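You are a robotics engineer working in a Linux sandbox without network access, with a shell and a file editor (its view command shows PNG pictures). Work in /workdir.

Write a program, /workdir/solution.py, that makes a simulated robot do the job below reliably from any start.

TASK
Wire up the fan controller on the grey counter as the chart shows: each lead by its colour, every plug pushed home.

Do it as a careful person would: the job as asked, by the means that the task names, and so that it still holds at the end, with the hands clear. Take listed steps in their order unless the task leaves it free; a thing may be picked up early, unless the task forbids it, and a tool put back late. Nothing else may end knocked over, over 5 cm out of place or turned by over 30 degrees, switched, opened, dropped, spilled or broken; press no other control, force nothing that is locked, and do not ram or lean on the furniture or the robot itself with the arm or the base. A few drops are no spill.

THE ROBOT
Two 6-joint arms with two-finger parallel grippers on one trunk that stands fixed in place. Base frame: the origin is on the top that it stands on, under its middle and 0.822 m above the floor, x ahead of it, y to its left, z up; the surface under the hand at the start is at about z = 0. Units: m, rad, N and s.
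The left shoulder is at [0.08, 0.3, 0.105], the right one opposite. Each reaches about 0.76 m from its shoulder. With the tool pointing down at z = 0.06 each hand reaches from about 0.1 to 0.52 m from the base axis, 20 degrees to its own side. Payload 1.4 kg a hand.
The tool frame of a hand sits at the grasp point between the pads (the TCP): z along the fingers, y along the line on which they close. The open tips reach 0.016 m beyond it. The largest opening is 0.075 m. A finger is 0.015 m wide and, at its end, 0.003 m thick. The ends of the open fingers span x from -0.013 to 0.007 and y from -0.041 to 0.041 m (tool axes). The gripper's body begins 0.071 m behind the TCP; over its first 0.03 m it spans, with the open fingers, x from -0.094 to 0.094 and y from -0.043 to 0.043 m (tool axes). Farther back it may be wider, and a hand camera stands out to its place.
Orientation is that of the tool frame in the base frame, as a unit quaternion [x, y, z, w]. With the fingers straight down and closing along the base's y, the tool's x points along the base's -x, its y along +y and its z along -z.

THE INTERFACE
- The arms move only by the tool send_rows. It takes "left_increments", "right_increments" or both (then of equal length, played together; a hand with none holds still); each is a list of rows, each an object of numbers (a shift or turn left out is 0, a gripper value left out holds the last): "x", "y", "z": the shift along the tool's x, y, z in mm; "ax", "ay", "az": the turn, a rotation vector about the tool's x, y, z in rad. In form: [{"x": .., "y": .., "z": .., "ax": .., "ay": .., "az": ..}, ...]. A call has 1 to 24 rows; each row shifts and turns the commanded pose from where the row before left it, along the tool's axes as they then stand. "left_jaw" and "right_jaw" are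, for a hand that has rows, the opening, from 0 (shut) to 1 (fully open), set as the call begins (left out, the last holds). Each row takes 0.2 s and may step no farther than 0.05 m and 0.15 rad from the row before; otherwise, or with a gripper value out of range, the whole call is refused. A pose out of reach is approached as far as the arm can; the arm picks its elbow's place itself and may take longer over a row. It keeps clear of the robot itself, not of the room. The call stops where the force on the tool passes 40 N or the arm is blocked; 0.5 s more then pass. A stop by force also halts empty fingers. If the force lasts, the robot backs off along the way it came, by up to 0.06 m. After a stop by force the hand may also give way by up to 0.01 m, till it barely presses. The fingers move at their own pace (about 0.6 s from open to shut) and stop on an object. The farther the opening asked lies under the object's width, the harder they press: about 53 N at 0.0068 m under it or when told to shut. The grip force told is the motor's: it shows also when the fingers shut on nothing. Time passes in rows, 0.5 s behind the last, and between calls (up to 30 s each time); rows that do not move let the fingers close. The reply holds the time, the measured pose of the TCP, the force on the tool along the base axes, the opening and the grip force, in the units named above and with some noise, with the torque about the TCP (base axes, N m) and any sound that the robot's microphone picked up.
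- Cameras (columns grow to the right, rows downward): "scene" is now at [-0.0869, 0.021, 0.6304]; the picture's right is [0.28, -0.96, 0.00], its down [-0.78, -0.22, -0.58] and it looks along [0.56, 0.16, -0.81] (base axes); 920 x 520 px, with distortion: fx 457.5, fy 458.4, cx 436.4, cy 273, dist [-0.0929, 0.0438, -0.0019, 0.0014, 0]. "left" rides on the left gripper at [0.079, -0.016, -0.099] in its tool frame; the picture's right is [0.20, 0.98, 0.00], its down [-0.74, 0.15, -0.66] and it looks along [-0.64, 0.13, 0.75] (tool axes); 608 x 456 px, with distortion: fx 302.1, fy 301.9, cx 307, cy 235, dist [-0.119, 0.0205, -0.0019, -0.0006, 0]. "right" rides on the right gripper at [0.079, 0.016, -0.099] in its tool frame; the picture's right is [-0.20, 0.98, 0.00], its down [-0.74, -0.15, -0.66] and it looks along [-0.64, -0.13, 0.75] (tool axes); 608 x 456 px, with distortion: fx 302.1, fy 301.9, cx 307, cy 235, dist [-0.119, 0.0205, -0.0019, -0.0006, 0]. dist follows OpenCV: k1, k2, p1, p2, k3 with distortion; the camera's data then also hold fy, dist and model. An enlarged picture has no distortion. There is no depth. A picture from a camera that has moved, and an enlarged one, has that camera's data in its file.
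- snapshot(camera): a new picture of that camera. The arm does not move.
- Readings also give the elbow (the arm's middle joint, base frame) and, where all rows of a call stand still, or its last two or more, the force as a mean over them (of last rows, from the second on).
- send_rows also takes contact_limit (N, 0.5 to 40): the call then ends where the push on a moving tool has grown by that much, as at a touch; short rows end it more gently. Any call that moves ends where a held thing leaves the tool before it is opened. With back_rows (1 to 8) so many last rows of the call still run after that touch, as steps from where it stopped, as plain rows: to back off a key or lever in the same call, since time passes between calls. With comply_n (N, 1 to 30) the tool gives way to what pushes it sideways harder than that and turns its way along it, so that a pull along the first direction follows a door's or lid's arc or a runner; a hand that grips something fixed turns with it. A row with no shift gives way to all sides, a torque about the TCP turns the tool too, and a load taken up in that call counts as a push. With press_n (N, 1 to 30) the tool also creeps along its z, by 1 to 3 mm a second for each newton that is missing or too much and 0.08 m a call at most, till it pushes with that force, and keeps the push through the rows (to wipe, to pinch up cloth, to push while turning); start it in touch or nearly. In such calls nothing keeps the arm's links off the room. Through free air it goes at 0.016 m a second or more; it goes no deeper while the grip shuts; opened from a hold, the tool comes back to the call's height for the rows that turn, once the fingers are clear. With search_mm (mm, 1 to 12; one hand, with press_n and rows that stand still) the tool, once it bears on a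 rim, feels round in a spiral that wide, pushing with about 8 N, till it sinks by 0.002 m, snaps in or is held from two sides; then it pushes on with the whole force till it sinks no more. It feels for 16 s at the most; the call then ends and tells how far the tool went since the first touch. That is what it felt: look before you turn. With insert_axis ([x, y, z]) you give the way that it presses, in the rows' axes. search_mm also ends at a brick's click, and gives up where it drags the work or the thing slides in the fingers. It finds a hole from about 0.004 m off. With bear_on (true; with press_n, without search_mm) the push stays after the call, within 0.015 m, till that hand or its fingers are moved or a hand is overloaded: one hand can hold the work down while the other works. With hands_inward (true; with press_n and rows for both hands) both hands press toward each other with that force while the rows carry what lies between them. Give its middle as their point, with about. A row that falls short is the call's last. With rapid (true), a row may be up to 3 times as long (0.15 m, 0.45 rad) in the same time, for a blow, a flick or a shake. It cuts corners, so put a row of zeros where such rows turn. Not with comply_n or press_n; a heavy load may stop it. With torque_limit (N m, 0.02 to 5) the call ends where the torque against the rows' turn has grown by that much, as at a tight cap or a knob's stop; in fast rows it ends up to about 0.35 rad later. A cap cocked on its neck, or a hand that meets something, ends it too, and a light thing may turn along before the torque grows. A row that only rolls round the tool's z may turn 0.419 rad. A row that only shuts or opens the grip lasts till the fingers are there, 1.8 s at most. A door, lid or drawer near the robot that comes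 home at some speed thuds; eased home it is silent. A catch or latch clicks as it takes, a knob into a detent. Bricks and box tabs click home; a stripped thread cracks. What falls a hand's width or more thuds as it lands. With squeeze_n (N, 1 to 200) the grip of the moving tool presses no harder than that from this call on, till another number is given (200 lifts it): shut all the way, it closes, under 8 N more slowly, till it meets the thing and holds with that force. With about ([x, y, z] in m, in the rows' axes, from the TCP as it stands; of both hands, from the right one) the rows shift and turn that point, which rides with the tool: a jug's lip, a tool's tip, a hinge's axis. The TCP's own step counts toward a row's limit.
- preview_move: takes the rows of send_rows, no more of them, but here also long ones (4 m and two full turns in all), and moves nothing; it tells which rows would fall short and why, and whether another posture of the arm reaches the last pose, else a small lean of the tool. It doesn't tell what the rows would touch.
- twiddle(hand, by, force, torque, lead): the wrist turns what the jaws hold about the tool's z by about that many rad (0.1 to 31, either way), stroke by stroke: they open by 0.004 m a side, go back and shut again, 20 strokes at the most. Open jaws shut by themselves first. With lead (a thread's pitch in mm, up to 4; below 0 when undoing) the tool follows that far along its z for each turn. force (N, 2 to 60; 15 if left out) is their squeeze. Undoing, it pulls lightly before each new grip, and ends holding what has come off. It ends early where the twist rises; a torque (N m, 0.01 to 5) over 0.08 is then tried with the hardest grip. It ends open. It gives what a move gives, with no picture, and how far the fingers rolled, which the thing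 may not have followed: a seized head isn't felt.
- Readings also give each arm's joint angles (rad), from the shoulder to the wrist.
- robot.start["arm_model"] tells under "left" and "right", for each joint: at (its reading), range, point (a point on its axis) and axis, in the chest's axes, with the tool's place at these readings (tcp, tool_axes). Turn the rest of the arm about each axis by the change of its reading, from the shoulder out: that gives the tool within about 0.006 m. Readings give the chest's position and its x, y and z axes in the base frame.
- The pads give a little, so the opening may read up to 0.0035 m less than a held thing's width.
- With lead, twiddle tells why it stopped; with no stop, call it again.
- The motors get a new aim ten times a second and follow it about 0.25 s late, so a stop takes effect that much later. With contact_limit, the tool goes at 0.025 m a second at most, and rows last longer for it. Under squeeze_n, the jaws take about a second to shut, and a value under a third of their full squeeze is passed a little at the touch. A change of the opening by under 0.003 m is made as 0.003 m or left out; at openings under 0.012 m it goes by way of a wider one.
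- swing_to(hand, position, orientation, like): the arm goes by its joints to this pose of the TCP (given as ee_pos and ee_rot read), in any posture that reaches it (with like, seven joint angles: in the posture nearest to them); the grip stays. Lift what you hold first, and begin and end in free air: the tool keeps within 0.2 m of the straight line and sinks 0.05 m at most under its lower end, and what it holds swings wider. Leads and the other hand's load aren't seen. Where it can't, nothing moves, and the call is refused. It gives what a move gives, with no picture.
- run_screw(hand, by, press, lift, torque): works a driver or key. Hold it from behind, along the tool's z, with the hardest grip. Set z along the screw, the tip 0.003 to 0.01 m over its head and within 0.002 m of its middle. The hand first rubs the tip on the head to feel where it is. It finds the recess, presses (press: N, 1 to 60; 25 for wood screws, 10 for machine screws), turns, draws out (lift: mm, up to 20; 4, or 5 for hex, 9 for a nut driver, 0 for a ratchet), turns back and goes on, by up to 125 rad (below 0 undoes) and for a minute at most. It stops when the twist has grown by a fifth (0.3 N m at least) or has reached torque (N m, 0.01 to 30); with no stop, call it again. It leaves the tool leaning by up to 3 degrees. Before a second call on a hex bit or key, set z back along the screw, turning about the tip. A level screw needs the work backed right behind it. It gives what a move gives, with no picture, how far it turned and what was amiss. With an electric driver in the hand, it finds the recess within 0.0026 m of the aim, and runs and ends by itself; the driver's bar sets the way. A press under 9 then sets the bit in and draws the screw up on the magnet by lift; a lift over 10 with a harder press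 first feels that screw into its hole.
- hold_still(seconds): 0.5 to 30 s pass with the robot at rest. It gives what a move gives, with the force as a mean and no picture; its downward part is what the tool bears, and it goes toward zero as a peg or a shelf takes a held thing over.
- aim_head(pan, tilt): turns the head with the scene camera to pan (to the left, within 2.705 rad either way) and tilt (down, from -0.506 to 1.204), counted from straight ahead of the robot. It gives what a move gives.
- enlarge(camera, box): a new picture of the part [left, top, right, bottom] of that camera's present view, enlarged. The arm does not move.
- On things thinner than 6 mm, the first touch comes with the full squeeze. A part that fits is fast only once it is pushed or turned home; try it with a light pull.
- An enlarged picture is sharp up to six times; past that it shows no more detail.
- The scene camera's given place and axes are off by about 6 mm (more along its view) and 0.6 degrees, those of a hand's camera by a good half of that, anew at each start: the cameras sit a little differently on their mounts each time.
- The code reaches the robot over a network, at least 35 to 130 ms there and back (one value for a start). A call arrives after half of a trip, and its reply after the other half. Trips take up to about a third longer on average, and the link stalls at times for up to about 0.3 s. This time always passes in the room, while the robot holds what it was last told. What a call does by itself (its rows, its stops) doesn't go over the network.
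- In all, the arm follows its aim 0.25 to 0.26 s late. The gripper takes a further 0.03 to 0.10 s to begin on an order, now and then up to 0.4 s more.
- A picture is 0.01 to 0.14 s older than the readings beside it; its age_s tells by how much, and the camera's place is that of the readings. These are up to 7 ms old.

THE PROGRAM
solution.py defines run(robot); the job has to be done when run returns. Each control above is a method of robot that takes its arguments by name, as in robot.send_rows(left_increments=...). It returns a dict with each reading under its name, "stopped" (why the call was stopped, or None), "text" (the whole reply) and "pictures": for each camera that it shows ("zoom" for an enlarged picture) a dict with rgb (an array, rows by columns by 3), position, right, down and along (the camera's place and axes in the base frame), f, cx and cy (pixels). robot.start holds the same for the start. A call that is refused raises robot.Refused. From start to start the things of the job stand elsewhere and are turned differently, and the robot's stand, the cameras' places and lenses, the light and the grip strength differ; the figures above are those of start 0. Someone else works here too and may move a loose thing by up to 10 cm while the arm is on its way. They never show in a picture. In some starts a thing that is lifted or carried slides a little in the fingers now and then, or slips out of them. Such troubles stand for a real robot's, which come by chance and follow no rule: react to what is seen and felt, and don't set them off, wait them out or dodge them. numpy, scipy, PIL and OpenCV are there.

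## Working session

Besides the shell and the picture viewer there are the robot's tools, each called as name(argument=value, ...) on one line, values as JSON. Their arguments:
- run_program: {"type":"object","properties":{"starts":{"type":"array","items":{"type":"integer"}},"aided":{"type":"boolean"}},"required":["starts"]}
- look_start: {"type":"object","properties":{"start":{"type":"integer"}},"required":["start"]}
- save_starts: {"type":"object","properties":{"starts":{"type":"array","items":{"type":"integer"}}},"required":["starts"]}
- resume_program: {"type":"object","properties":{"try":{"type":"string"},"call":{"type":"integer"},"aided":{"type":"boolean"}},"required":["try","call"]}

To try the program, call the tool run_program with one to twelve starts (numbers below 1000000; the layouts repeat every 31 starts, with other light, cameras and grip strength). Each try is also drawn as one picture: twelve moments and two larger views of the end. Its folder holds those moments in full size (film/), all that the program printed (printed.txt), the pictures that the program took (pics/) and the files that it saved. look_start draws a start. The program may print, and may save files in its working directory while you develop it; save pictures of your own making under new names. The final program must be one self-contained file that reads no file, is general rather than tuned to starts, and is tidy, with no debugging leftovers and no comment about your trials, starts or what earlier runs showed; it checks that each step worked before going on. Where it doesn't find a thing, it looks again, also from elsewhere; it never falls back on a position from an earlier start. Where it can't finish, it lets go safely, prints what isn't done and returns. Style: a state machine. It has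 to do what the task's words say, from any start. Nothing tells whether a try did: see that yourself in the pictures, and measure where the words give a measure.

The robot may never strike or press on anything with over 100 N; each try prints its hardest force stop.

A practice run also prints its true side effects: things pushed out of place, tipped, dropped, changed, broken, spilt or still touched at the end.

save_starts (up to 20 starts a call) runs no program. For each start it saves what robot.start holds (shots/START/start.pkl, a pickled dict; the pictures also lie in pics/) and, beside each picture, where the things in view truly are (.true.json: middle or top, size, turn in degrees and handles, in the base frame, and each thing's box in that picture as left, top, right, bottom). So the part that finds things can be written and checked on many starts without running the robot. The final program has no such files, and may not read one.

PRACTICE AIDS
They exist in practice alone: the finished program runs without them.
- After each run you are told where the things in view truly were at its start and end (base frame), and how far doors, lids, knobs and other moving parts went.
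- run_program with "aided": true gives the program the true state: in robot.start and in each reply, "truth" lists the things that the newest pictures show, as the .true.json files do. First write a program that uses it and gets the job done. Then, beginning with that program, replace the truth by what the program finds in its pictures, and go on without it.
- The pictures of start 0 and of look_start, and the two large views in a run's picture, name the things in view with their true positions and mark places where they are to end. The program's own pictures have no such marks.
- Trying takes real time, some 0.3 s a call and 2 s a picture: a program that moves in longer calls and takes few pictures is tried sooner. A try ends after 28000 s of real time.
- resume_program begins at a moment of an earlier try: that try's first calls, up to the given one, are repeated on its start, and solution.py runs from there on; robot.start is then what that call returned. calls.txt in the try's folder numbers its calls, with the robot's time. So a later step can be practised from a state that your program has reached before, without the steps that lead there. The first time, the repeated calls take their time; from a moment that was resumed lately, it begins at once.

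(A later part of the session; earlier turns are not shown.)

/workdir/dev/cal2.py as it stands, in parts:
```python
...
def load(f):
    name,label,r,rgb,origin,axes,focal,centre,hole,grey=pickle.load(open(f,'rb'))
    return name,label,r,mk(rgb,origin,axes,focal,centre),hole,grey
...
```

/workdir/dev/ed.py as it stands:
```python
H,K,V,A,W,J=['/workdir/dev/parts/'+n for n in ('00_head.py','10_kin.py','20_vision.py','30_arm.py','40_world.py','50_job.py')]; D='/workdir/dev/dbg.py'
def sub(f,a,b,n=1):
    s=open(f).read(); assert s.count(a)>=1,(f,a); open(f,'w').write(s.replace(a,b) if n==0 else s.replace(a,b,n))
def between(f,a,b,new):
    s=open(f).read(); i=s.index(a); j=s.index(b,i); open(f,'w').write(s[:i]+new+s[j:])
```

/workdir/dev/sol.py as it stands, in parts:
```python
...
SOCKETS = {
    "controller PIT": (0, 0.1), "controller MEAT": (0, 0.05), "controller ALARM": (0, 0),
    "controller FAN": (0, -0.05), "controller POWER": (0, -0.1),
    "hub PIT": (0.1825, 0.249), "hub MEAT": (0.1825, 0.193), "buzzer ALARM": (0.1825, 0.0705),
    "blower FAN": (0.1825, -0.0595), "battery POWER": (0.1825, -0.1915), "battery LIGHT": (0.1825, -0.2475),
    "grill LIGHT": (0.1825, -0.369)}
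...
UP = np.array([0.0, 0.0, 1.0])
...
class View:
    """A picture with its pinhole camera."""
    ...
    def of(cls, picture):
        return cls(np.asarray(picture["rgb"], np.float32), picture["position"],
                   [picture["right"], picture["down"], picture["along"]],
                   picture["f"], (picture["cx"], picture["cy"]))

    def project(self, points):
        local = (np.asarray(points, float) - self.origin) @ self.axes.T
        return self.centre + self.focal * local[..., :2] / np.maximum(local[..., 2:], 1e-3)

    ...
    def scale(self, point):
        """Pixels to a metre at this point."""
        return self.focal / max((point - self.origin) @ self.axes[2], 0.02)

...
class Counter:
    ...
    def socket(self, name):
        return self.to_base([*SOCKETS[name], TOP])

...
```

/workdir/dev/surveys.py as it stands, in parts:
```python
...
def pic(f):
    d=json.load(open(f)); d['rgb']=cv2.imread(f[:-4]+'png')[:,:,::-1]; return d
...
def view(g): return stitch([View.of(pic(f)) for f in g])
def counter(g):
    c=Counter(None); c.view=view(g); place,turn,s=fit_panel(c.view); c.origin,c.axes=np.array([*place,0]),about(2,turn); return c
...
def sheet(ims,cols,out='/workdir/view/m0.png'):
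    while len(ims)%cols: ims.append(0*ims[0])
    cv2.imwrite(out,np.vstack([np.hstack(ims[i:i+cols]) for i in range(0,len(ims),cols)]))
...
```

run_program(starts=[257,258,259,260,261,262,263,264,265,266])

```text
start 257: the program ran to its end; ended at 2830 s after 2159 calls; force stops 0; side effects: none; picture: runs/075_start257/film.png
truly, at the start (base frame, m): yellow lead middle [0.421, 0.453, 0.002]; yellow plug middle [0.35, 0.34, 0.006], turned 157.0 degrees; yellow plug middle [0.391, 0.323, 0.006], turned -23.0 degrees; green lead middle [0.138, -0.134, 0.002]; green plug middle [0.098, -0.007, 0.006], turned -172.0 degrees; green plug middle [0.141, -0.001, 0.006], turned 8.0 degrees; white lead middle [0.416, -0.173, 0.002]; white plug middle [0.4, -0.041, 0.006], turned 177.0 degrees; white plug middle [0.444, -0.043, 0.006], turned -3.0 degrees; blue lead middle [0.258, 0.437, 0.002]; blue plug middle [0.185, 0.327, 0.006], turned 156.0 degrees; blue plug middle [0.226, 0.31, 0.006], turned 156.0 degrees; red lead middle [0.269, 0.138, 0.002]; red plug middle [0.218, 0.025, 0.006], turned 152.0 degrees; red plug middle [0.257, 0.005, 0.006], turned 151.0 degrees; orange lead middle [0.313, -0.222, 0.002]
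truly, at the end (base frame, m): yellow lead middle [0.46, 0.29, 0.067]; yellow plug middle [0.52, 0.378, 0.052], turned 112.0 degrees; yellow plug middle [0.337, 0.23, 0.052], turned -171.0 degrees; green lead middle [0.455, 0.212, 0.064]; green plug middle [0.52, 0.322, 0.052], turned 160.0 degrees; green plug middle [0.337, 0.18, 0.052], turned -46.0 degrees; white lead middle [0.418, 0.146, 0.073]; white plug middle [0.519, 0.2, 0.052], turned 145.0 degrees; white plug middle [0.337, 0.13, 0.052], turned -9.0 degrees; blue lead middle [0.47, 0.037, 0.094]; blue plug middle [0.52, 0.07, 0.054], turned 131.0 degrees; blue plug middle [0.337, 0.08, 0.054], turned 171.0 degrees; red lead middle [0.461, 0.018, 0.08]; red plug middle [0.52, -0.062, 0.054], turned -174.0 degrees; red plug middle [0.337, 0.03, 0.054], turned -107.0 degrees; orange lead middle [0.52, -0.196, 0.059]
white lead, controller ALARM: the plug is not where the hand can take it
white lead, controller ALARM: the hand cannot get to the lead
white lead, controller ALARM: the plug is not where the hand can take it
white lead, controller ALARM: the plug is not where the hand can take it
white lead, buzzer ALARM: the fingers do not get down round the plug
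white lead, buzzer ALARM: the plug is not properly in the fingers
white lead, buzzer ALARM: the plug is not where the hand can take it
white lead, buzzer ALARM: the plug is not where the hand can take it
white lead, buzzer ALARM: the plug is not where the hand can take it
orange lead, grill LIGHT: the fingers missed the cable, or took another with it
orange lead, grill LIGHT: the fingers missed the cable, or took another with it
orange lead, grill LIGHT: the fingers missed the cable, or took another with it
green lead, controller MEAT: the plug is not properly in the fingers
All twelve plugs are home.

start 258: the program ran to its end; ended at 2049 s after 1637 calls; force stops 0; side effects: none; picture: runs/075_start258/film.png
truly, at the start (base frame, m): yellow lead middle [0.403, 0.587, 0.002]; yellow plug middle [0.375, 0.457, 0.006], turned 178.0 degrees; yellow plug middle [0.419, 0.455, 0.006], turned -3.0 degrees; green lead middle [0.131, 0.005, 0.002]; green plug middle [0.105, 0.136, 0.006], turned -178.0 degrees; green plug middle [0.149, 0.137, 0.006], turned 2.0 degrees; white lead middle [0.391, -0.131, 0.003]; white plug middle [0.399, -0.003, 0.006], turned 168.0 degrees; white plug middle [0.442, -0.003, 0.006], turned 167.0 degrees; blue lead middle [0.21, 0.478, 0.002]; red lead middle [0.259, 0.198, 0.002]; red plug middle [0.211, 0.076, 0.006], turned 168.0 degrees; red plug middle [0.254, 0.067, 0.006], turned 133.0 degrees; orange lead middle [0.331, -0.121, 0.003]; orange plug middle [0.306, 0.009, 0.006], turned 1.0 degrees; orange plug middle [0.35, 0.007, 0.006], turned -1.0 degrees
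truly, at the end (base frame, m): yellow lead middle [0.455, 0.396, 0.066]; yellow plug middle [0.52, 0.478, 0.052], turned 165.0 degrees; yellow plug middle [0.337, 0.33, 0.052], turned -158.0 degrees; green lead middle [0.426, 0.326, 0.089]; green plug middle [0.52, 0.422, 0.052], turned -22.0 degrees; green plug middle [0.337, 0.28, 0.052], turned -16.0 degrees; white lead middle [0.428, 0.292, 0.069]; white plug middle [0.337, 0.23, 0.052], turned 3.0 degrees; white plug middle [0.52, 0.3, 0.052], turned -25.0 degrees; blue lead middle [0.465, 0.191, 0.058]; blue plug middle [0.52, 0.17, 0.054], turned 128.0 degrees; blue plug middle [0.337, 0.18, 0.054], turned 180.0 degrees; red lead middle [0.412, 0.032, 0.099]; red plug middle [0.337, 0.13, 0.054], turned 122.0 degrees; red plug middle [0.519, 0.038, 0.054], turned -179.0 degrees; orange lead middle [0.549, -0.132, 0.076]
red lead, battery POWER: the plug cannot be stood up in the fingers
blue lead, blower FAN: the plug cannot be stood up in the fingers
All twelve plugs are home.

start 259: the program ran to its end; ended at 2300 s after 1891 calls; force stops 0; side effects: none; picture: runs/075_start259/film.png
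truly, at the start (base frame, m): yellow lead middle [0.388, 0.48, 0.002]; yellow plug middle [0.359, 0.35, 0.006], turned 177.0 degrees; yellow plug middle [0.403, 0.347, 0.006], turned -3.0 degrees; green lead middle [0.265, -0.211, 0.003]; green plug middle [0.218, -0.085, 0.006], turned 7.0 degrees; green plug middle [0.262, -0.08, 0.006], turned -53.0 degrees; white lead middle [0.423, -0.24, 0.002]; white plug middle [0.395, -0.109, 0.006], turned -178.0 degrees; white plug middle [0.439, -0.108, 0.006], turned 2.0 degrees; blue lead middle [0.19, 0.327, 0.002]; blue plug middle [0.117, 0.218, 0.006], turned 155.0 degrees; blue plug middle [0.157, 0.2, 0.006], turned 155.0 degrees; red lead middle [0.246, 0.198, 0.002]; red plug middle [0.177, 0.086, 0.006], turned 158.0 degrees; red plug middle [0.218, 0.07, 0.006], turned 123.0 degrees; orange lead middle [0.3, -0.207, 0.003]
truly, at the end (base frame, m): yellow lead middle [0.457, 0.295, 0.064]; yellow plug middle [0.52, 0.378, 0.052], turned 151.0 degrees; yellow plug middle [0.337, 0.23, 0.052], turned -174.0 degrees; green lead middle [0.398, 0.229, 0.074]; green plug middle [0.52, 0.322, 0.052], turned 157.0 degrees; green plug middle [0.337, 0.18, 0.052], turned 40.0 degrees; white lead middle [0.41, 0.185, 0.074]; white plug middle [0.337, 0.13, 0.052], turned -60.0 degrees; white plug middle [0.52, 0.2, 0.052], turned -174.0 degrees; blue lead middle [0.457, 0.027, 0.066]; blue plug middle [0.52, 0.07, 0.054], turned 161.0 degrees; blue plug middle [0.337, 0.08, 0.054], turned 117.0 degrees; red lead middle [0.444, 0.014, 0.056]; red plug middle [0.52, -0.062, 0.054], turned 92.0 degrees; red plug middle [0.337, 0.03, 0.054], turned -110.0 degrees; orange lead middle [0.494, -0.189, 0.055]
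blue lead, blower FAN: the fingers do not get down round the plug
blue lead, blower FAN: the fingers do not get down round the plug
blue lead, blower FAN: the fingers do not get down round the plug
white lead, buzzer ALARM: the fingers do not get down round the plug
All twelve plugs are home.

start 260: the program ran to its end; ended at 1860 s after 1454 calls; force stops 0; side effects: none; picture: runs/075_start260/film.png
truly, at the start (base frame, m): yellow lead middle [0.346, 0.596, 0.004]; yellow plug middle [0.379, 0.469, 0.006], turned 23.0 degrees; yellow plug middle [0.402, 0.476, 0.006], turned 17.0 degrees; green lead middle [0.107, -0.015, 0.002]; green plug middle [0.115, 0.118, 0.006], turned 167.0 degrees; green plug middle [0.158, 0.108, 0.006], turned -13.0 degrees; white lead middle [0.391, -0.147, 0.002]; white plug middle [0.403, -0.015, 0.006], turned 165.0 degrees; white plug middle [0.446, -0.026, 0.006], turned -15.0 degrees; blue lead middle [0.29, 0.609, 0.003]; blue plug middle [0.227, 0.495, 0.006], turned 161.0 degrees; blue plug middle [0.268, 0.479, 0.006], turned 165.0 degrees; red lead middle [0.263, 0.307, 0.002]; red plug middle [0.199, 0.197, 0.006], turned 151.0 degrees; red plug middle [0.237, 0.176, 0.006], turned 150.0 degrees; orange lead middle [0.274, -0.076, 0.002]
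truly, at the end (base frame, m): yellow lead middle [0.477, 0.38, 0.083]; yellow plug middle [0.52, 0.478, 0.052], turned 110.0 degrees; yellow plug middle [0.337, 0.33, 0.052], turned -165.0 degrees; green lead middle [0.434, 0.32, 0.083]; green plug middle [0.52, 0.422, 0.052], turned -65.0 degrees; green plug middle [0.337, 0.28, 0.052], turned -2.0 degrees; white lead middle [0.409, 0.244, 0.087]; white plug middle [0.337, 0.23, 0.052], turned -36.0 degrees; white plug middle [0.52, 0.3, 0.052], turned -70.0 degrees; blue lead middle [0.451, 0.128, 0.074]; blue plug middle [0.52, 0.169, 0.054], turned 129.0 degrees; blue plug middle [0.337, 0.18, 0.054], turned -48.0 degrees; red lead middle [0.437, 0.082, 0.06]; red plug middle [0.52, 0.038, 0.054], turned -122.0 degrees; red plug middle [0.337, 0.13, 0.054], turned 123.0 degrees; orange lead middle [0.544, -0.129, 0.089]
All twelve plugs are home.

start 261: the program ran to its end; ended at 2115 s after 1644 calls; force stops 0; side effects: none; picture: runs/075_start261/film.png
truly, at the start (base frame, m): yellow lead middle [0.442, 0.469, 0.002]; yellow plug middle [0.367, 0.359, 0.006], turned 155.0 degrees; yellow plug middle [0.406, 0.34, 0.006], turned -25.0 degrees; green lead middle [0.219, -0.231, 0.002]; green plug middle [0.191, -0.101, 0.006], turned -177.0 degrees; green plug middle [0.235, -0.099, 0.006], turned 2.0 degrees; white lead middle [0.385, -0.219, 0.002]; white plug middle [0.4, -0.088, 0.006], turned 172.0 degrees; white plug middle [0.439, -0.098, 0.006], turned -17.0 degrees; blue lead middle [0.318, 0.464, 0.002]; blue plug middle [0.233, 0.364, 0.006], turned 149.0 degrees; blue plug middle [0.271, 0.341, 0.006], turned 149.0 degrees; red lead middle [0.238, 0.152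, 0.002]; red plug middle [0.176, 0.04, 0.006], turned 155.0 degrees; red plug middle [0.215, 0.021, 0.006], turned 153.0 degrees; orange lead middle [0.305, -0.226, 0.002]
truly, at the end (base frame, m): yellow lead middle [0.455, 0.307, 0.065]; yellow plug middle [0.52, 0.378, 0.052], turned 110.0 degrees; yellow plug middle [0.337, 0.23, 0.052], turned -173.0 degrees; green lead middle [0.425, 0.262, 0.058]; green plug middle [0.337, 0.18, 0.052], turned -15.0 degrees; green plug middle [0.52, 0.322, 0.052], turned -156.0 degrees; white lead middle [0.459, 0.148, 0.058]; white plug middle [0.52, 0.2, 0.052], turned -81.0 degrees; white plug middle [0.337, 0.13, 0.052], turned -31.0 degrees; blue lead middle [0.465, 0.081, 0.056]; blue plug middle [0.52, 0.07, 0.054], turned 118.0 degrees; blue plug middle [0.337, 0.08, 0.054], turned 129.0 degrees; red lead middle [0.462, 0.029, 0.079]; red plug middle [0.519, -0.062, 0.054], turned -131.0 degrees; red plug middle [0.337, 0.03, 0.054], turned 109.0 degrees; orange lead middle [0.544, -0.212, 0.079]
white lead, controller ALARM: the plug is not where it was
white lead, controller ALARM: the fingers missed the plug
white lead, controller ALARM: the plug is not where it was
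white lead, controller ALARM: the place is out of reach
All twelve plugs are home.

start 262: the program ran to its end; ended at 2009 s after 1662 calls; force stops 0; side effects: none; picture: runs/075_start262/film.png
truly, at the start (base frame, m): yellow lead middle [0.432, 0.469, 0.002]; yellow plug middle [0.339, 0.374, 0.006], turned 145.0 degrees; yellow plug middle [0.375, 0.349, 0.006], turned -35.0 degrees; green lead middle [0.15, -0.142, 0.002]; green plug middle [0.101, -0.018, 0.006], turned -168.0 degrees; green plug middle [0.144, -0.009, 0.006], turned 12.0 degrees; white lead middle [0.397, -0.188, 0.005]; white plug middle [0.405, -0.057, 0.006], turned 168.0 degrees; white plug middle [0.445, -0.063, 0.006], turned 165.0 degrees; blue lead middle [0.218, 0.476, 0.002]; blue plug middle [0.237, 0.346, 0.006], turned -162.0 degrees; blue plug middle [0.279, 0.36, 0.006], turned -162.0 degrees; red lead middle [0.271, 0.235, 0.002]; red plug middle [0.192, 0.134, 0.006], turned 146.0 degrees; red plug middle [0.228, 0.109, 0.006], turned 144.0 degrees; orange lead middle [0.379, -0.202, 0.003]
truly, at the end (base frame, m): yellow lead middle [0.461, 0.287, 0.067]; yellow plug middle [0.519, 0.378, 0.052], turned 66.0 degrees; yellow plug middle [0.337, 0.23, 0.052], turned -172.0 degrees; green lead middle [0.426, 0.246, 0.053]; green plug middle [0.52, 0.322, 0.052], turned 160.0 degrees; green plug middle [0.337, 0.18, 0.052], turned -4.0 degrees; white lead middle [0.435, 0.13, 0.056]; white plug middle [0.337, 0.13, 0.052], turned -52.0 degrees; white plug middle [0.52, 0.2, 0.052], turned 161.0 degrees; blue lead middle [0.465, 0.042, 0.089]; blue plug middle [0.52, 0.07, 0.054], turned 118.0 degrees; blue plug middle [0.337, 0.08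, 0.054], turned 164.0 degrees; red lead middle [0.465, 0.025, 0.074]; red plug middle [0.52, -0.062, 0.054], turned 137.0 degrees; red plug middle [0.338, 0.03, 0.055], turned -112.0 degrees; orange lead middle [0.507, -0.202, 0.065]
white lead, controller ALARM: the plug is not properly in the fingers
white lead, controller ALARM: the plug is not properly in the fingers
All twelve plugs are home.

start 263: the program ran to its end; ended at 3067 s after 2398 calls; force stops 1, the hardest at 40 N; side effects: none; picture: runs/075_start263/film.png
truly, at the start (base frame, m): yellow lead middle [0.475, 0.492, 0.002]; yellow plug middle [0.378, 0.401, 0.006], turned 143.0 degrees; yellow plug middle [0.413, 0.374, 0.006], turned -38.0 degrees; green lead middle [0.165, -0.038, 0.003]; green plug middle [0.112, 0.094, 0.006], turned 14.0 degrees; green plug middle [0.156, 0.085, 0.006], turned 18.0 degrees; white lead middle [0.438, -0.175, 0.002]; white plug middle [0.398, -0.048, 0.006], turned -172.0 degrees; white plug middle [0.441, -0.042, 0.006], turned 8.0 degrees; blue lead middle [0.305, 0.516, 0.002]; red lead middle [0.244, 0.259, 0.002]; red plug middle [0.211, 0.132, 0.006], turned 175.0 degrees; red plug middle [0.255, 0.128, 0.006], turned 140.0 degrees; orange lead middle [0.21, -0.124, 0.004]; orange plug middle [0.249, 0.0, 0.006], turned 154.0 degrees; orange plug middle [0.288, -0.018, 0.006], turned 154.0 degrees
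truly, at the end (base frame, m): yellow lead middle [0.461, 0.321, 0.061]; yellow plug middle [0.52, 0.428, 0.052], turned 162.0 degrees; yellow plug middle [0.337, 0.28, 0.052], turned 153.0 degrees; green lead middle [0.388, 0.065, 0.059]; green plug middle [0.304, -0.026, 0.006], turned 55.0 degrees; green plug middle [0.337, 0.23, 0.052], turned -13.0 degrees; white lead middle [0.397, 0.195, 0.064]; white plug middle [0.52, 0.25, 0.052], turned 60.0 degrees; white plug middle [0.337, 0.18, 0.052], turned 1.0 degrees; blue lead middle [0.464, 0.135, 0.056]; blue plug middle [0.52, 0.12, 0.054], turned 125.0 degrees; blue plug middle [0.337, 0.13, 0.054], turned 141.0 degrees; red lead middle [0.412, 0.03, 0.053]; red plug middle [0.519, -0.012, 0.055], turned -79.0 degrees; red plug middle [0.337, 0.08, 0.054], turned -106.0 degrees; orange lead middle [0.476, -0.073, 0.068]
orange lead, battery LIGHT: the fingers missed the cable, or took another with it
orange lead, battery LIGHT: the fingers missed the cable, or took another with it
orange lead, battery LIGHT: the fingers missed the cable, or took another with it
red lead, battery POWER: the plug cannot be stood up in the fingers
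red lead, battery POWER: the plug is not properly in the fingers
orange lead, grill LIGHT: the fingers do not get down round the plug
orange lead, grill LIGHT: the fingers do not get down round the plug
orange lead, grill LIGHT: the plug is not where it was
orange lead, grill LIGHT: the plug is not where it was
orange lead, grill LIGHT: the plug is not where it was
green lead, controller MEAT: the plug is not where the hand can take it
green lead, controller MEAT: the plug is not where it was
green lead, controller MEAT: the plug is not where it was
green lead, controller MEAT: the fingers do not get down round the plug
green lead, controller MEAT: the plug is not where it was
green lead, controller MEAT: the plug is not where the hand can take it
green lead, controller MEAT: the fingers do not get down round the plug
green lead, controller MEAT: the plug is not where the hand can take it
green lead, controller MEAT: the fingers do not get down round the plug
green lead, controller MEAT: the plug is not where it was
The plug in grill LIGHT stands high.
yellow lead, controller PIT: the plug is not where it was
Not done: no plug is home in hub MEAT

start 264: the program ran to its end; ended at 2521 s after 2066 calls; force stops 2, the hardest at 57 N; side effects: none; picture: runs/075_start264/film.png
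truly, at the start (base frame, m): yellow lead middle [0.312, 0.521, 0.004]; yellow plug middle [0.317, 0.389, 0.007], turned -115.0 degrees; yellow plug middle [0.359, 0.395, 0.006], turned -138.0 degrees; green lead middle [0.162, -0.172, 0.002]; green plug middle [0.13, -0.042, 0.006], turned -176.0 degrees; green plug middle [0.174, -0.039, 0.006], turned 4.0 degrees; white lead middle [0.426, -0.211, 0.002]; white plug middle [0.388, -0.083, 0.006], turned -173.0 degrees; white plug middle [0.432, -0.078, 0.006], turned 7.0 degrees; blue lead middle [0.33, 0.43, 0.002]; blue plug middle [0.245, 0.334, 0.006], turned 152.0 degrees; blue plug middle [0.28, 0.307, 0.006], turned 148.0 degrees; red lead middle [0.267, 0.149, 0.002]; red plug middle [0.225, 0.025, 0.006], turned 171.0 degrees; red plug middle [0.268, 0.018, 0.006], turned 136.0 degrees; orange lead middle [0.309, -0.206, 0.002]
truly, at the end (base frame, m): yellow lead middle [0.447, 0.35, 0.049]; yellow plug middle [0.52, 0.378, 0.052], turned 20.0 degrees; yellow plug middle [0.337, 0.23, 0.052], turned -32.0 degrees; green lead middle [0.427, 0.259, 0.053]; green plug middle [0.52, 0.322, 0.052], turned 26.0 degrees; green plug middle [0.337, 0.18, 0.052], turned -47.0 degrees; white lead middle [0.394, 0.143, 0.087]; white plug middle [0.337, 0.13, 0.052], turned -53.0 degrees; white plug middle [0.52, 0.2, 0.052], turned 56.0 degrees; blue lead middle [0.471, 0.078, 0.067]; blue plug middle [0.519, 0.07, 0.054], turned 119.0 degrees; blue plug middle [0.337, 0.08, 0.054], turned 118.0 degrees; red lead middle [0.475, 0.006, 0.087]; red plug middle [0.519, -0.062, 0.055], turned -176.0 degrees; red plug middle [0.337, 0.03, 0.054], turned -108.0 degrees; orange lead middle [0.545, -0.213, 0.08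]
blue lead, blower FAN: the fingers do not get down round the plug
white lead, buzzer ALARM: the plug has left the fingers
white lead, buzzer ALARM: the plug is not where the hand can take it
white lead, buzzer ALARM: the plug is not where it was
white lead, buzzer ALARM: the plug is not where the hand can take it
white lead, buzzer ALARM: the plug is not where the hand can take it
white lead, buzzer ALARM: the hand cannot get to the lead
white lead, buzzer ALARM: the hand cannot get to the lead
yellow lead, hub PIT: the fingers do not get down round the plug
The plug in hub PIT has come out.
The plug in controller PIT stands high.
All twelve plugs are home.

start 265: the program ran to its end; ended at 2076 s after 1714 calls; force stops 0; side effects: none; picture: runs/075_start265/film.png
truly, at the start (base frame, m): yellow lead middle [0.416, 0.488, 0.002]; yellow plug middle [0.378, 0.36, 0.006], turned 173.0 degrees; yellow plug middle [0.422, 0.355, 0.006], turned -8.0 degrees; green lead middle [0.298, -0.222, 0.002]; green plug middle [0.227, -0.109, 0.006], turned -157.0 degrees; green plug middle [0.268, -0.092, 0.006], turned 23.0 degrees; white lead middle [0.433, -0.187, 0.002]; white plug middle [0.392, -0.06, 0.006], turned -172.0 degrees; white plug middle [0.436, -0.054, 0.006], turned 8.0 degrees; blue lead middle [0.169, 0.424, 0.002]; blue plug middle [0.206, 0.298, 0.006], turned -154.0 degrees; blue plug middle [0.246, 0.318, 0.006], turned 143.0 degrees; red lead middle [0.243, 0.22, 0.002]; red plug middle [0.151, 0.144, 0.006], turned 150.0 degrees; red plug middle [0.189, 0.122, 0.006], turned -26.0 degrees; orange lead middle [0.255, -0.129, 0.004]
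truly, at the end (base frame, m): yellow lead middle [0.456, 0.294, 0.063]; yellow plug middle [0.52, 0.378, 0.052], turned 156.0 degrees; yellow plug middle [0.337, 0.23, 0.052], turned -172.0 degrees; green lead middle [0.427, 0.25, 0.051]; green plug middle [0.52, 0.322, 0.052], turned 161.0 degrees; green plug middle [0.337, 0.18, 0.052], turned -47.0 degrees; white lead middle [0.439, 0.185, 0.056]; white plug middle [0.337, 0.13, 0.052], turned -56.0 degrees; white plug middle [0.519, 0.2, 0.052], turned -125.0 degrees; blue lead middle [0.455, 0.032, 0.07]; blue plug middle [0.52, 0.07, 0.054], turned 120.0 degrees; blue plug middle [0.337, 0.08, 0.054], turned 163.0 degrees; red lead middle [0.459, -0.004, 0.056]; red plug middle [0.519, -0.062, 0.054], turned -175.0 degrees; red plug middle [0.337, 0.03, 0.054], turned 157.0 degrees; orange lead middle [0.576, -0.184, 0.062]
All twelve plugs are home.

start 266: the program ran to its end; ended at 2471 s after 1869 calls; force stops 0; side effects: none; picture: runs/075_start266/film.png
truly, at the start (base frame, m): yellow lead middle [0.411, 0.47, 0.002]; yellow plug middle [0.364, 0.345, 0.006], turned 169.0 degrees; yellow plug middle [0.407, 0.336, 0.006], turned -11.0 degrees; green lead middle [0.143, -0.227, 0.002]; green plug middle [0.122, -0.095, 0.006], turned 180.0 degrees; green plug middle [0.166, -0.095, 0.006], turned -1.0 degrees; white lead middle [0.407, -0.205, 0.002]; white plug middle [0.36, -0.091, 0.006], turned -150.0 degrees; white plug middle [0.398, -0.069, 0.006], turned 30.0 degrees; blue lead middle [0.254, 0.467, 0.002]; blue plug middle [0.218, 0.341, 0.006], turned 17.0 degrees; blue plug middle [0.261, 0.336, 0.006], turned 173.0 degrees; red lead middle [0.195,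 0.25, 0.002]; red plug middle [0.176, 0.149, 0.006], turned 146.0 degrees; red plug middle [0.213, 0.126, 0.006], turned -32.0 degrees; orange lead middle [0.245, -0.117, 0.002]
truly, at the end (base frame, m): yellow lead middle [0.408, 0.295, 0.064]; yellow plug middle [0.469, 0.378, 0.052], turned 159.0 degrees; yellow plug middle [0.287, 0.23, 0.052], turned 176.0 degrees; green lead middle [0.351, 0.243, 0.066]; green plug middle [0.47, 0.322, 0.052], turned 21.0 degrees; green plug middle [0.287, 0.18, 0.052], turned -49.0 degrees; white lead middle [0.374, 0.16, 0.06]; white plug middle [0.287, 0.13, 0.052], turned -13.0 degrees; white plug middle [0.47, 0.2, 0.052], turned -170.0 degrees; blue lead middle [0.331, 0.065, 0.085]; blue plug middle [0.287, 0.08, 0.054], turned 113.0 degrees; blue plug middle [0.47, 0.069, 0.055], turned -62.0 degrees; red lead middle [0.389, -0.031, 0.052]; red plug middle [0.287, 0.03, 0.054], turned 153.0 degrees; red plug middle [0.47, -0.062, 0.054], turned 7.0 degrees; orange lead middle [0.471, -0.177, 0.056]
red lead, controller POWER: the plug has left the fingers
blue lead, controller FAN: the fingers do not get down round the plug
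orange lead, battery LIGHT: the plug has left the fingers
All twelve plugs are home.
```

```bash
cd /workdir; cp solution.py dev/solution_075.py; cat dev/ends.py; ls runs/075_start263; ls runs/075_start263/pics | wc -l; ls runs/075_start263/pics | tail -40 | tr '\n' ' '; tail -25 runs/075_start263/calls.txt | cut -c1-160
```

```text
import sys; sys.path.insert(0,'/workdir/dev')
from surveys import *
ims=[]
for run in sys.argv[1:]:
    gs=groups(run); c=counter(gs[0]); v=view(gs[-1])
    for n in SOCKETS:
        im=crop(c,v,n,w=22,up=44,down=18,k=3)
        if n=='controller PIT': cv2.putText(im,run[-3:],(3,15),0,0.5,(0,255,255),1)
        ims.append(im)
sheet(ims,12)
calls.txt
film
film.png
pics
printed.txt
solution.py
1694
927_zoom.json 927_zoom.png 929_zoom.json 929_zoom.png 931_zoom.json 931_zoom.png 934_zoom.json 934_zoom.png 943_zoom.json 943_zoom.png 964_zoom.json 964_zoom.png 965_zoom.json 965_zoom.png 966_zoom.json 966_zoom.png 967_zoom.json 967_zoom.png 968_zoom.json 968_zoom.png 969_zoom.json 969_zoom.png 970_zoom.json 970_zoom.png 971_zoom.json 971_zoom.png 972_zoom.json 972_zoom.png 973_zoom.json 973_zoom.png 976_zoom.json 976_zoom.png 978_zoom.json 978_zoom.png 985_zoom.json 985_zoom.png 988_zoom.json 988_zoom.png 999_zoom.json 999_zoom.png 2374 3052.0 s send_rows
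2375 3052.8 s send_rows
2376 3053.6 s send_rows
2377 3054.5 s send_rows
2378 3055.3 s send_rows
2379 3056.1 s send_rows
2380 3057.7 s send_rows
2381 3059.6 s send_rows
2382 3064.2 s send_rows
2383 3065.0 s swing_to
2384 3065.1 s enlarge
2385 3065.3 s enlarge
2386 3065.4 s enlarge
2387 3065.5 s enlarge
2388 3065.9 s enlarge
2389 3066.0 s enlarge
2390 3066.2 s enlarge
2391 3066.3 s enlarge
2392 3066.4 s enlarge
2393 3066.6 s enlarge
2394 3066.8 s enlarge
2395 3066.9 s enlarge
2396 3067.1 s enlarge
2397 3067.2 s enlarge
2398 3067.3 s enlarge
```

```bash
cd /workdir && cat dev/surveys.py; cat runs/075_start263/pics/2398_zoom.json | head -30
```

```text
"""dev: the survey mosaics of a run folder"""
import sys,glob,json,os; sys.path.insert(0,'/workdir/dev')
import numpy as np, cv2, sol
from sol import *
def pic(f):
    d=json.load(open(f)); d['rgb']=cv2.imread(f[:-4]+'png')[:,:,::-1]; return d
def groups(run):
    fs=sorted(glob.glob('/workdir/runs/%s/pics/*_zoom.json'%run),key=lambda f:int(os.path.basename(f).split('_')[0]))
    fs=[f for f in fs if (p:=json.load(open(f))['position'])[2]>0.55 and p[0]<0]
    return [fs[i:i+4] for i in range(0,len(fs)-3,4)]
def view(g): return stitch([View.of(pic(f)) for f in g])
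def counter(g):
    c=Counter(None); c.view=view(g); place,turn,s=fit_panel(c.view); c.origin,c.axes=np.array([*place,0]),about(2,turn); return c
def crop(c,v,name,w=36,up=62,down=26,k=3):
    u=v.project(c.socket(name)).astype(int)
    return cv2.resize(np.clip(v.rgb[u[1]-up:u[1]+down,u[0]-w:u[0]+w,::-1],0,255).astype(np.uint8),None,fx=k,fy=k,interpolation=cv2.INTER_CUBIC)
def sheet(ims,cols,out='/workdir/view/m0.png'):
    while len(ims)%cols: ims.append(0*ims[0])
    cv2.imwrite(out,np.vstack([np.hstack(ims[i:i+cols]) for i in range(0,len(ims),cols)]))
if __name__=='__main__':
    gs=groups(sys.argv[1]); c=counter(gs[0]); ims=[]
    for g in gs[int(sys.argv[3]):int(sys.argv[4])]:
        im=crop(c,view(g),sys.argv[2]); cv2.putText(im,os.path.basename(g[0])[:4],(3,15),0,0.5,(0,255,255),1); ims.append(im)
    print(len(gs)); sheet(ims,7)cat: runs/075_start263/pics/2398_zoom.json: No such file or directory
```

```bash
cd /workdir && python - <<'E'
import glob,json,os
fs=sorted(glob.glob('/workdir/runs/075_start263/pics/*_zoom.json'),key=lambda f:int(os.path.basename(f).split('_')[0]))
for f in fs[:32]+fs[-17:]:
    d=json.load(open(f)); print(os.path.basename(f),round(d['f']),[round(x,2) for x in d['position']])
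E
```

```text
002_zoom.json 648 [0.29, 0.21, 0.24]
004_zoom.json 648 [0.26, 0.19, 0.24]
009_zoom.json 650 [0.29, -0.22, 0.24]
011_zoom.json 650 [0.26, -0.2, 0.24]
017_zoom.json 1054 [-0.09, 0.02, 0.63]
018_zoom.json 1034 [-0.09, 0.02, 0.63]
019_zoom.json 1064 [-0.09, 0.02, 0.63]
020_zoom.json 1042 [-0.09, 0.02, 0.63]
021_zoom.json 2632 [-0.09, 0.02, 0.63]
022_zoom.json 2643 [-0.09, 0.02, 0.63]
023_zoom.json 2669 [-0.09, 0.02, 0.63]
024_zoom.json 2657 [-0.09, 0.02, 0.63]
025_zoom.json 2648 [-0.09, 0.02, 0.63]
026_zoom.json 2546 [-0.09, 0.02, 0.63]
027_zoom.json 2566 [-0.09, 0.02, 0.63]
028_zoom.json 2608 [-0.09, 0.02, 0.63]
029_zoom.json 2616 [-0.09, 0.02, 0.63]
030_zoom.json 2595 [-0.09, 0.02, 0.63]
031_zoom.json 2590 [-0.09, 0.02, 0.63]
032_zoom.json 2532 [-0.09, 0.02, 0.63]
033_zoom.json 1054 [-0.09, 0.02, 0.63]
034_zoom.json 1034 [-0.09, 0.02, 0.63]
035_zoom.json 1064 [-0.09, 0.02, 0.63]
036_zoom.json 1042 [-0.09, 0.02, 0.63]
039_zoom.json 569 [0.18, -0.22, 0.19]
041_zoom.json 578 [0.16, -0.19, 0.17]
056_zoom.json 1054 [-0.09, 0.02, 0.63]
057_zoom.json 1034 [-0.09, 0.02, 0.63]
058_zoom.json 1064 [-0.09, 0.02, 0.63]
059_zoom.json 1042 [-0.09, 0.02, 0.63]
063_zoom.json 568 [0.15, -0.26, 0.19]
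065_zoom.json 575 [0.16, -0.27, 0.16]
2433_zoom.json 797 [0.27, 0.02, 0.14]
2438_zoom.json 889 [0.26, 0.02, 0.12]
2457_zoom.json 1054 [-0.09, 0.02, 0.63]
2458_zoom.json 1034 [-0.09, 0.02, 0.63]
2459_zoom.json 1064 [-0.09, 0.02, 0.63]
2460_zoom.json 1042 [-0.09, 0.02, 0.63]
2461_zoom.json 2648 [-0.09, 0.02, 0.63]
2462_zoom.json 2595 [-0.09, 0.02, 0.63]
2463_zoom.json 2657 [-0.09, 0.02, 0.63]
2464_zoom.json 2616 [-0.09, 0.02, 0.63]
2465_zoom.json 2669 [-0.09, 0.02, 0.63]
2466_zoom.json 2608 [-0.09, 0.02, 0.63]
2467_zoom.json 2590 [-0.09, 0.02, 0.63]
2468_zoom.json 2643 [-0.09, 0.02, 0.63]
2469_zoom.json 2532 [-0.09, 0.02, 0.63]
2470_zoom.json 2632 [-0.09, 0.02, 0.63]
2471_zoom.json 2546 [-0.09, 0.02, 0.63]
```

```bash
cd /workdir && python - <<'E'
import sys; sys.path.insert(0,'dev')
from ed import *
f='/workdir/dev/surveys.py'
between(f,'def groups','def view','''def scene_zooms(run):
    fs=sorted(glob.glob('/workdir/runs/%s/pics/*_zoom.json'%run),key=lambda f:int(os.path.basename(f).split('_')[0]))
    return [(f,d['f']) for f in fs if (p:=(d:=json.load(open(f)))['position'])[2]>0.55 and p[0]<0]
def groups(run):
    fs=[f for f,focal in scene_zooms(run) if focal<1800]
    return [fs[i:i+4] for i in range(0,len(fs)-3,4)]
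''')
open('/workdir/dev/ends.py','w').write('''"""dev: the last close-up of every socket of these runs"""
import sys; sys.path.insert(0,'/workdir/dev')
from surveys import *
ims=[]
for run in sys.argv[1:]:
    gs=groups(run); c=counter(gs[0]); zs=scene_zooms(run); last=[View.of(pic(f)) for f,_ in zs[[f for f,_ in zs].index(gs[-1][-1])+1:]]
    for n in SOCKETS:
        p=c.socket(n)+0.01*UP
        v=min(last,key=lambda v:norm(v.project(p)-np.array(v.rgb.shape[1::-1])/2)); u=v.project(p).astype(int); h=int(0.018*v.scale(p))
        ok=norm(u-np.array(v.rgb.shape[1::-1])/2)<60 or (h<u[0]<v.rgb.shape[1]-h and h<u[1]<v.rgb.shape[0]-h)
        im=cv2.resize(np.clip(v.rgb[u[1]-h:u[1]+h,u[0]-h:u[0]+h,::-1],0,255).astype(np.uint8),(132,132),interpolation=cv2.INTER_AREA) if ok else np.zeros((132,132,3),np.uint8)
        if n=='controller PIT': cv2.putText(im,run[-3:],(3,15),0,0.5,(0,255,255),1)
        ims.append(im)
sheet(ims,12)
''')
E
python dev/ends.py $(cd runs; ls -d 075_*)
```

```text
(no output)
```

View /workdir/view/m0.png

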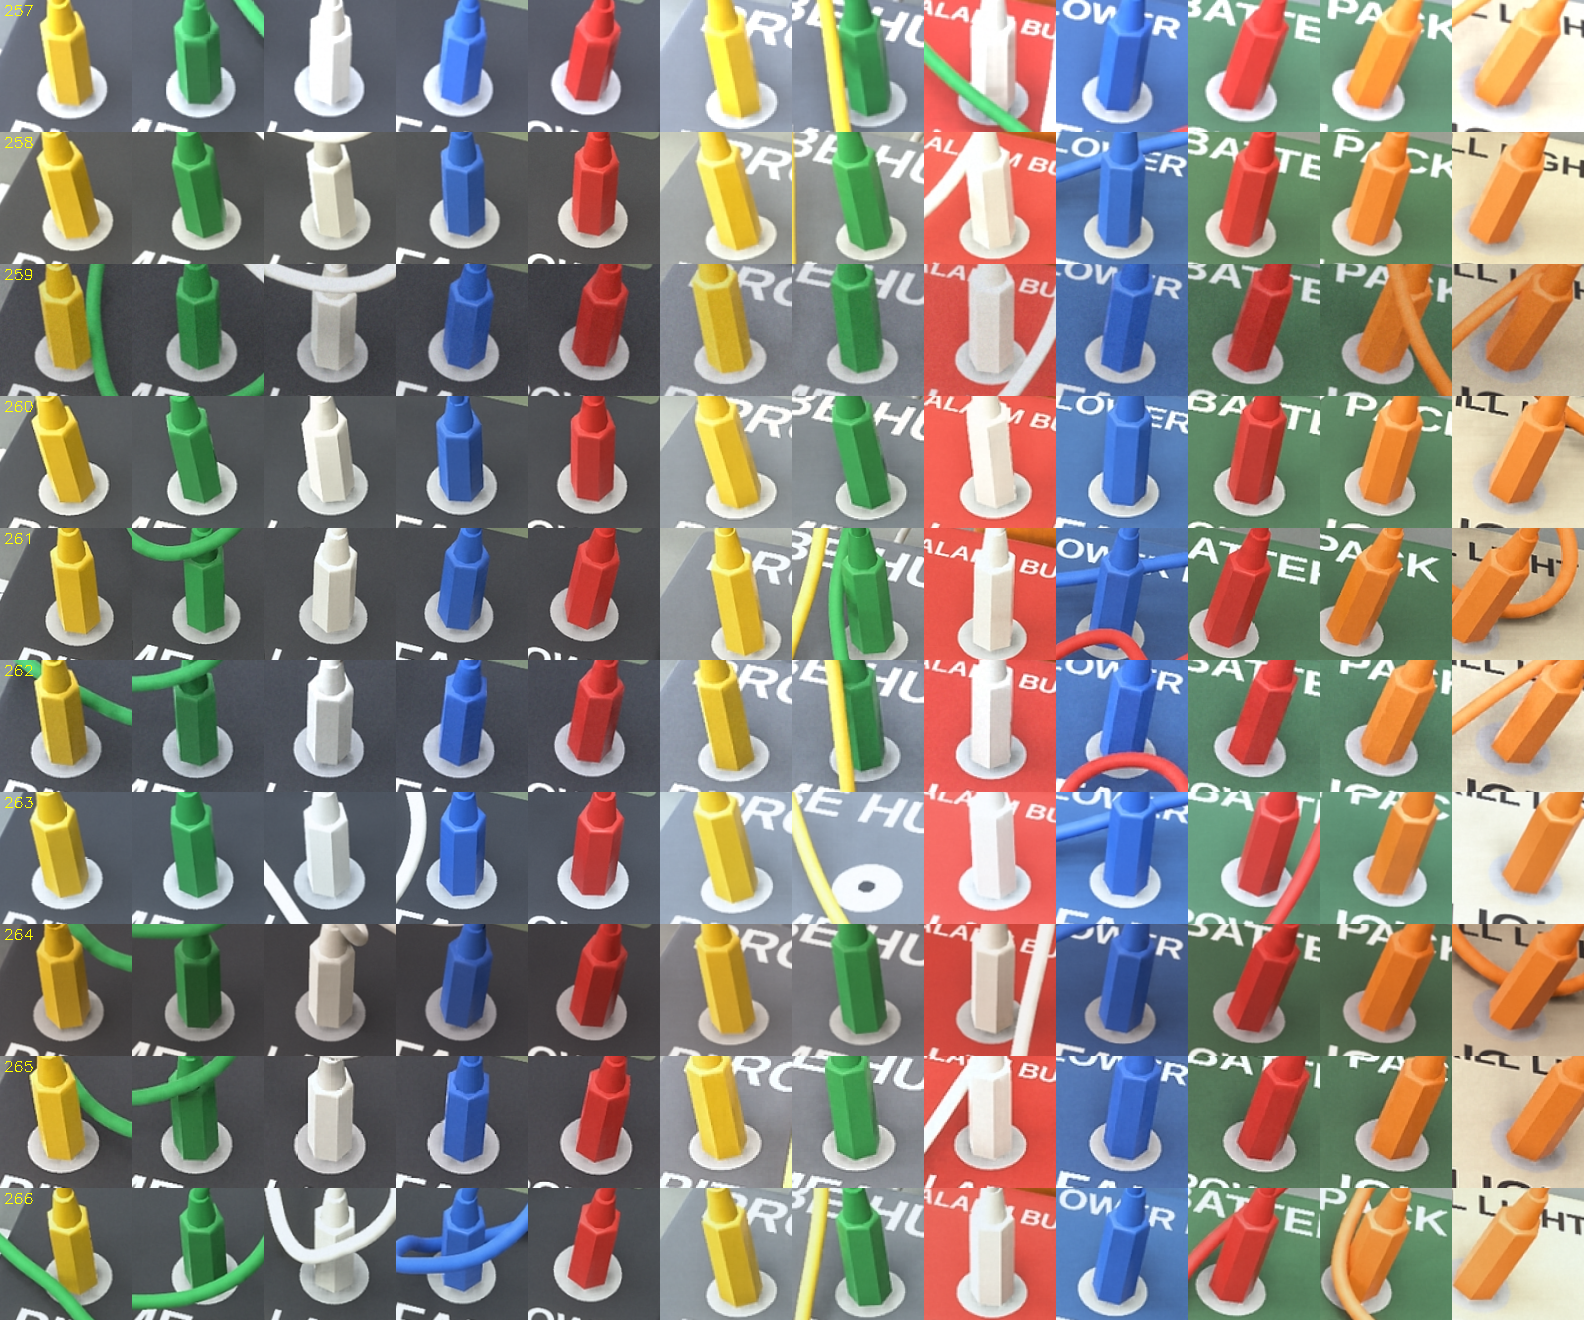

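```bash
cd /workdir && cat > dev/story.py <<'E'
"""dev: survey mosaics of a run, small"""
import sys; sys.path.insert(0,'/workdir/dev')
from surveys import *
gs=groups(sys.argv[1]); print(len(gs),[os.path.basename(g[0]).split('_')[0] for g in gs]); ims=[]
W=int(sys.argv[3]) if len(sys.argv)>3 else 530
for i in eval(sys.argv[2]):
    v=view(gs[i]); im=np.clip(v.rgb[...,::-1],0,255).astype(np.uint8); im=cv2.resize(im,(W,int(W*im.shape[0]/im.shape[1])),interpolation=cv2.INTER_AREA)
    if ims: im=cv2.resize(im,ims[0].shape[1::-1])
    cv2.putText(im,'%d %s'%(i,os.path.basename(gs[i][0])[:4]),(3,15),0,0.5,(0,255,255),1); ims.append(im)
sheet(ims,1600//W)
E
python dev/story.py 075_start263 "range(-26,-2,2)"
```

```text
53 ['017', '033', '056', '080', '102', '141', '145', '184', '265', '307', '354', '390', '498', '573', '655', '692', '773', '820', '915', '964', '1052', '1094', '1133', '1152', '1171', '1190', '1229', '1331', '1353', '1374', '1401', '1438', '1459', '1486', '1523', '1543', '1585', '1606', '1648', '1753', '1814', '1866', '1911', '1952', '1971', '2076', '2187', '2232', '2277', '2323', '2368', '2414', '2457']
```

View /workdir/view/m0.png

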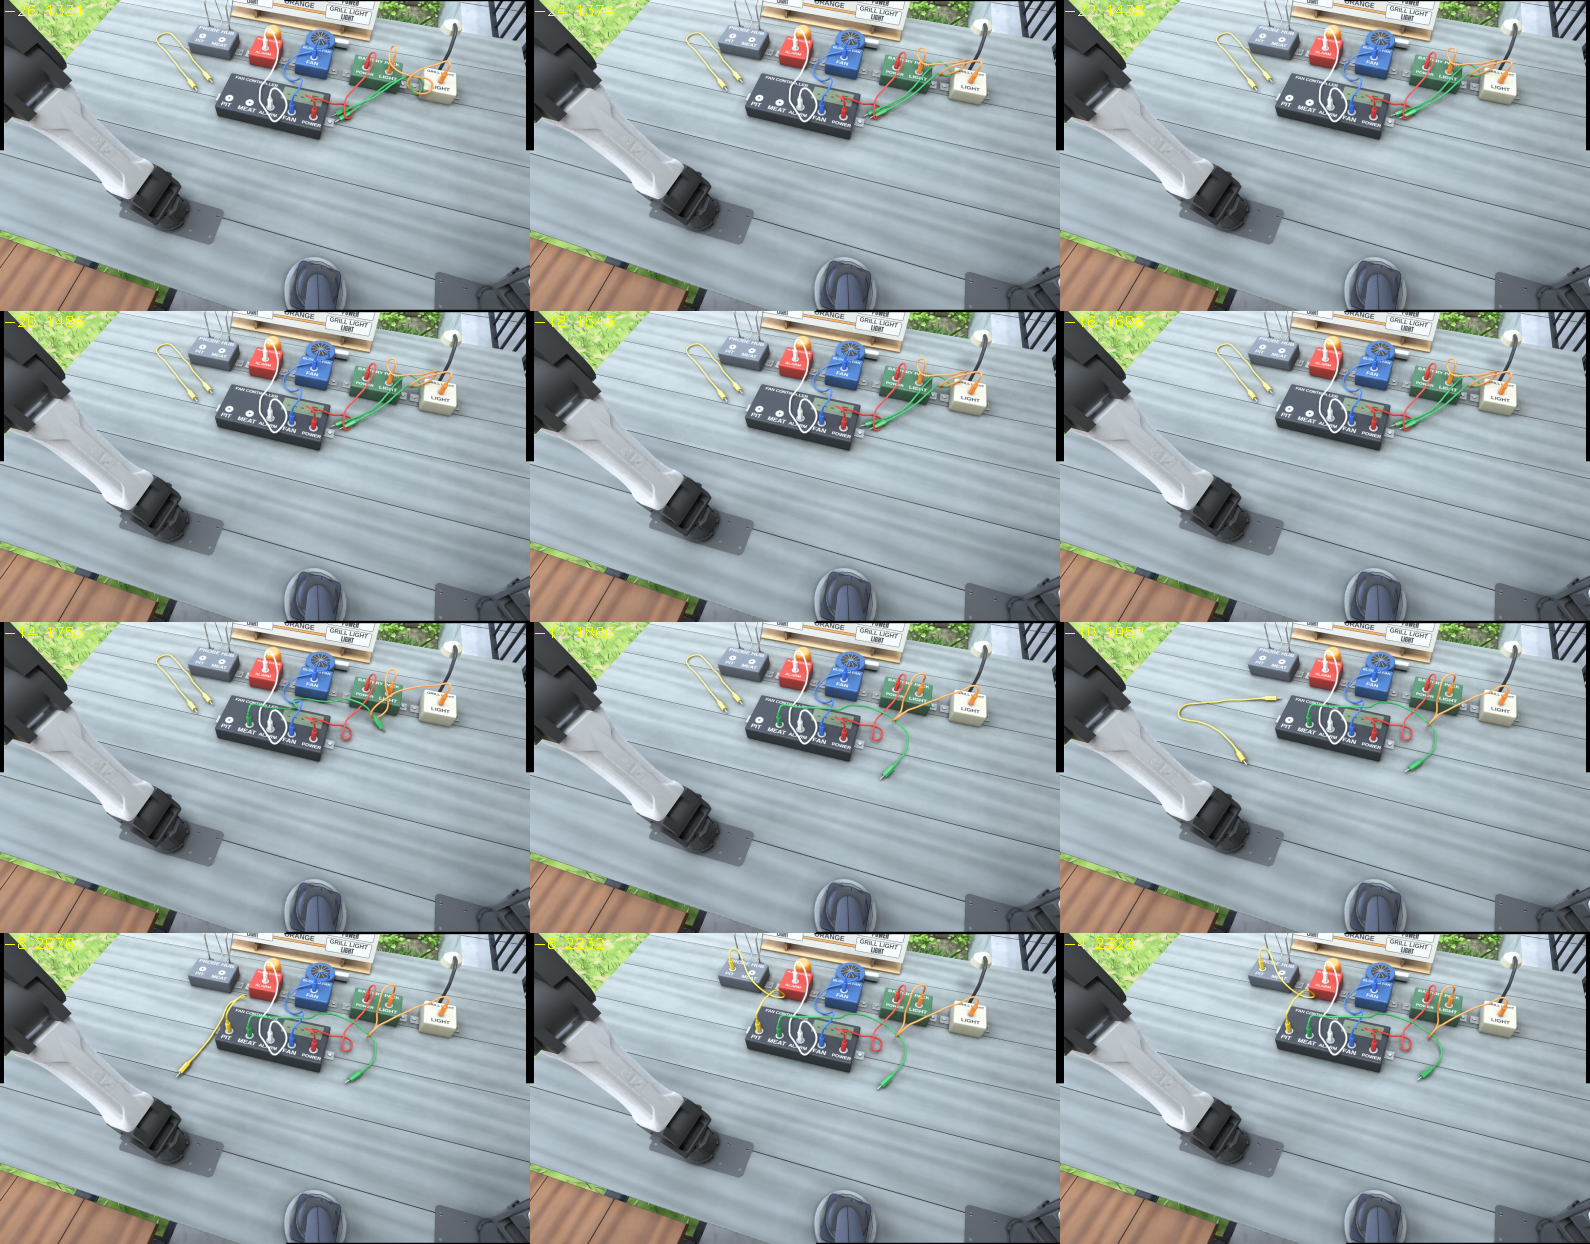

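```bash
cd /workdir && python dev/story.py 075_start263 "[1,2,3,4,5,6,7,8,11,16,18,19,20,21,22]" >/dev/null; cat runs/075_start263/printed.txt | head -8
```

```text
orange lead, battery LIGHT: the fingers missed the cable, or took another with it
orange lead, battery LIGHT: the fingers missed the cable, or took another with it
orange lead, battery LIGHT: the fingers missed the cable, or took another with it
red lead, battery POWER: the plug cannot be stood up in the fingers
red lead, battery POWER: the plug is not properly in the fingers
orange lead, grill LIGHT: the fingers do not get down round the plug
orange lead, grill LIGHT: the fingers do not get down round the plug
orange lead, grill LIGHT: the plug is not where it was
```

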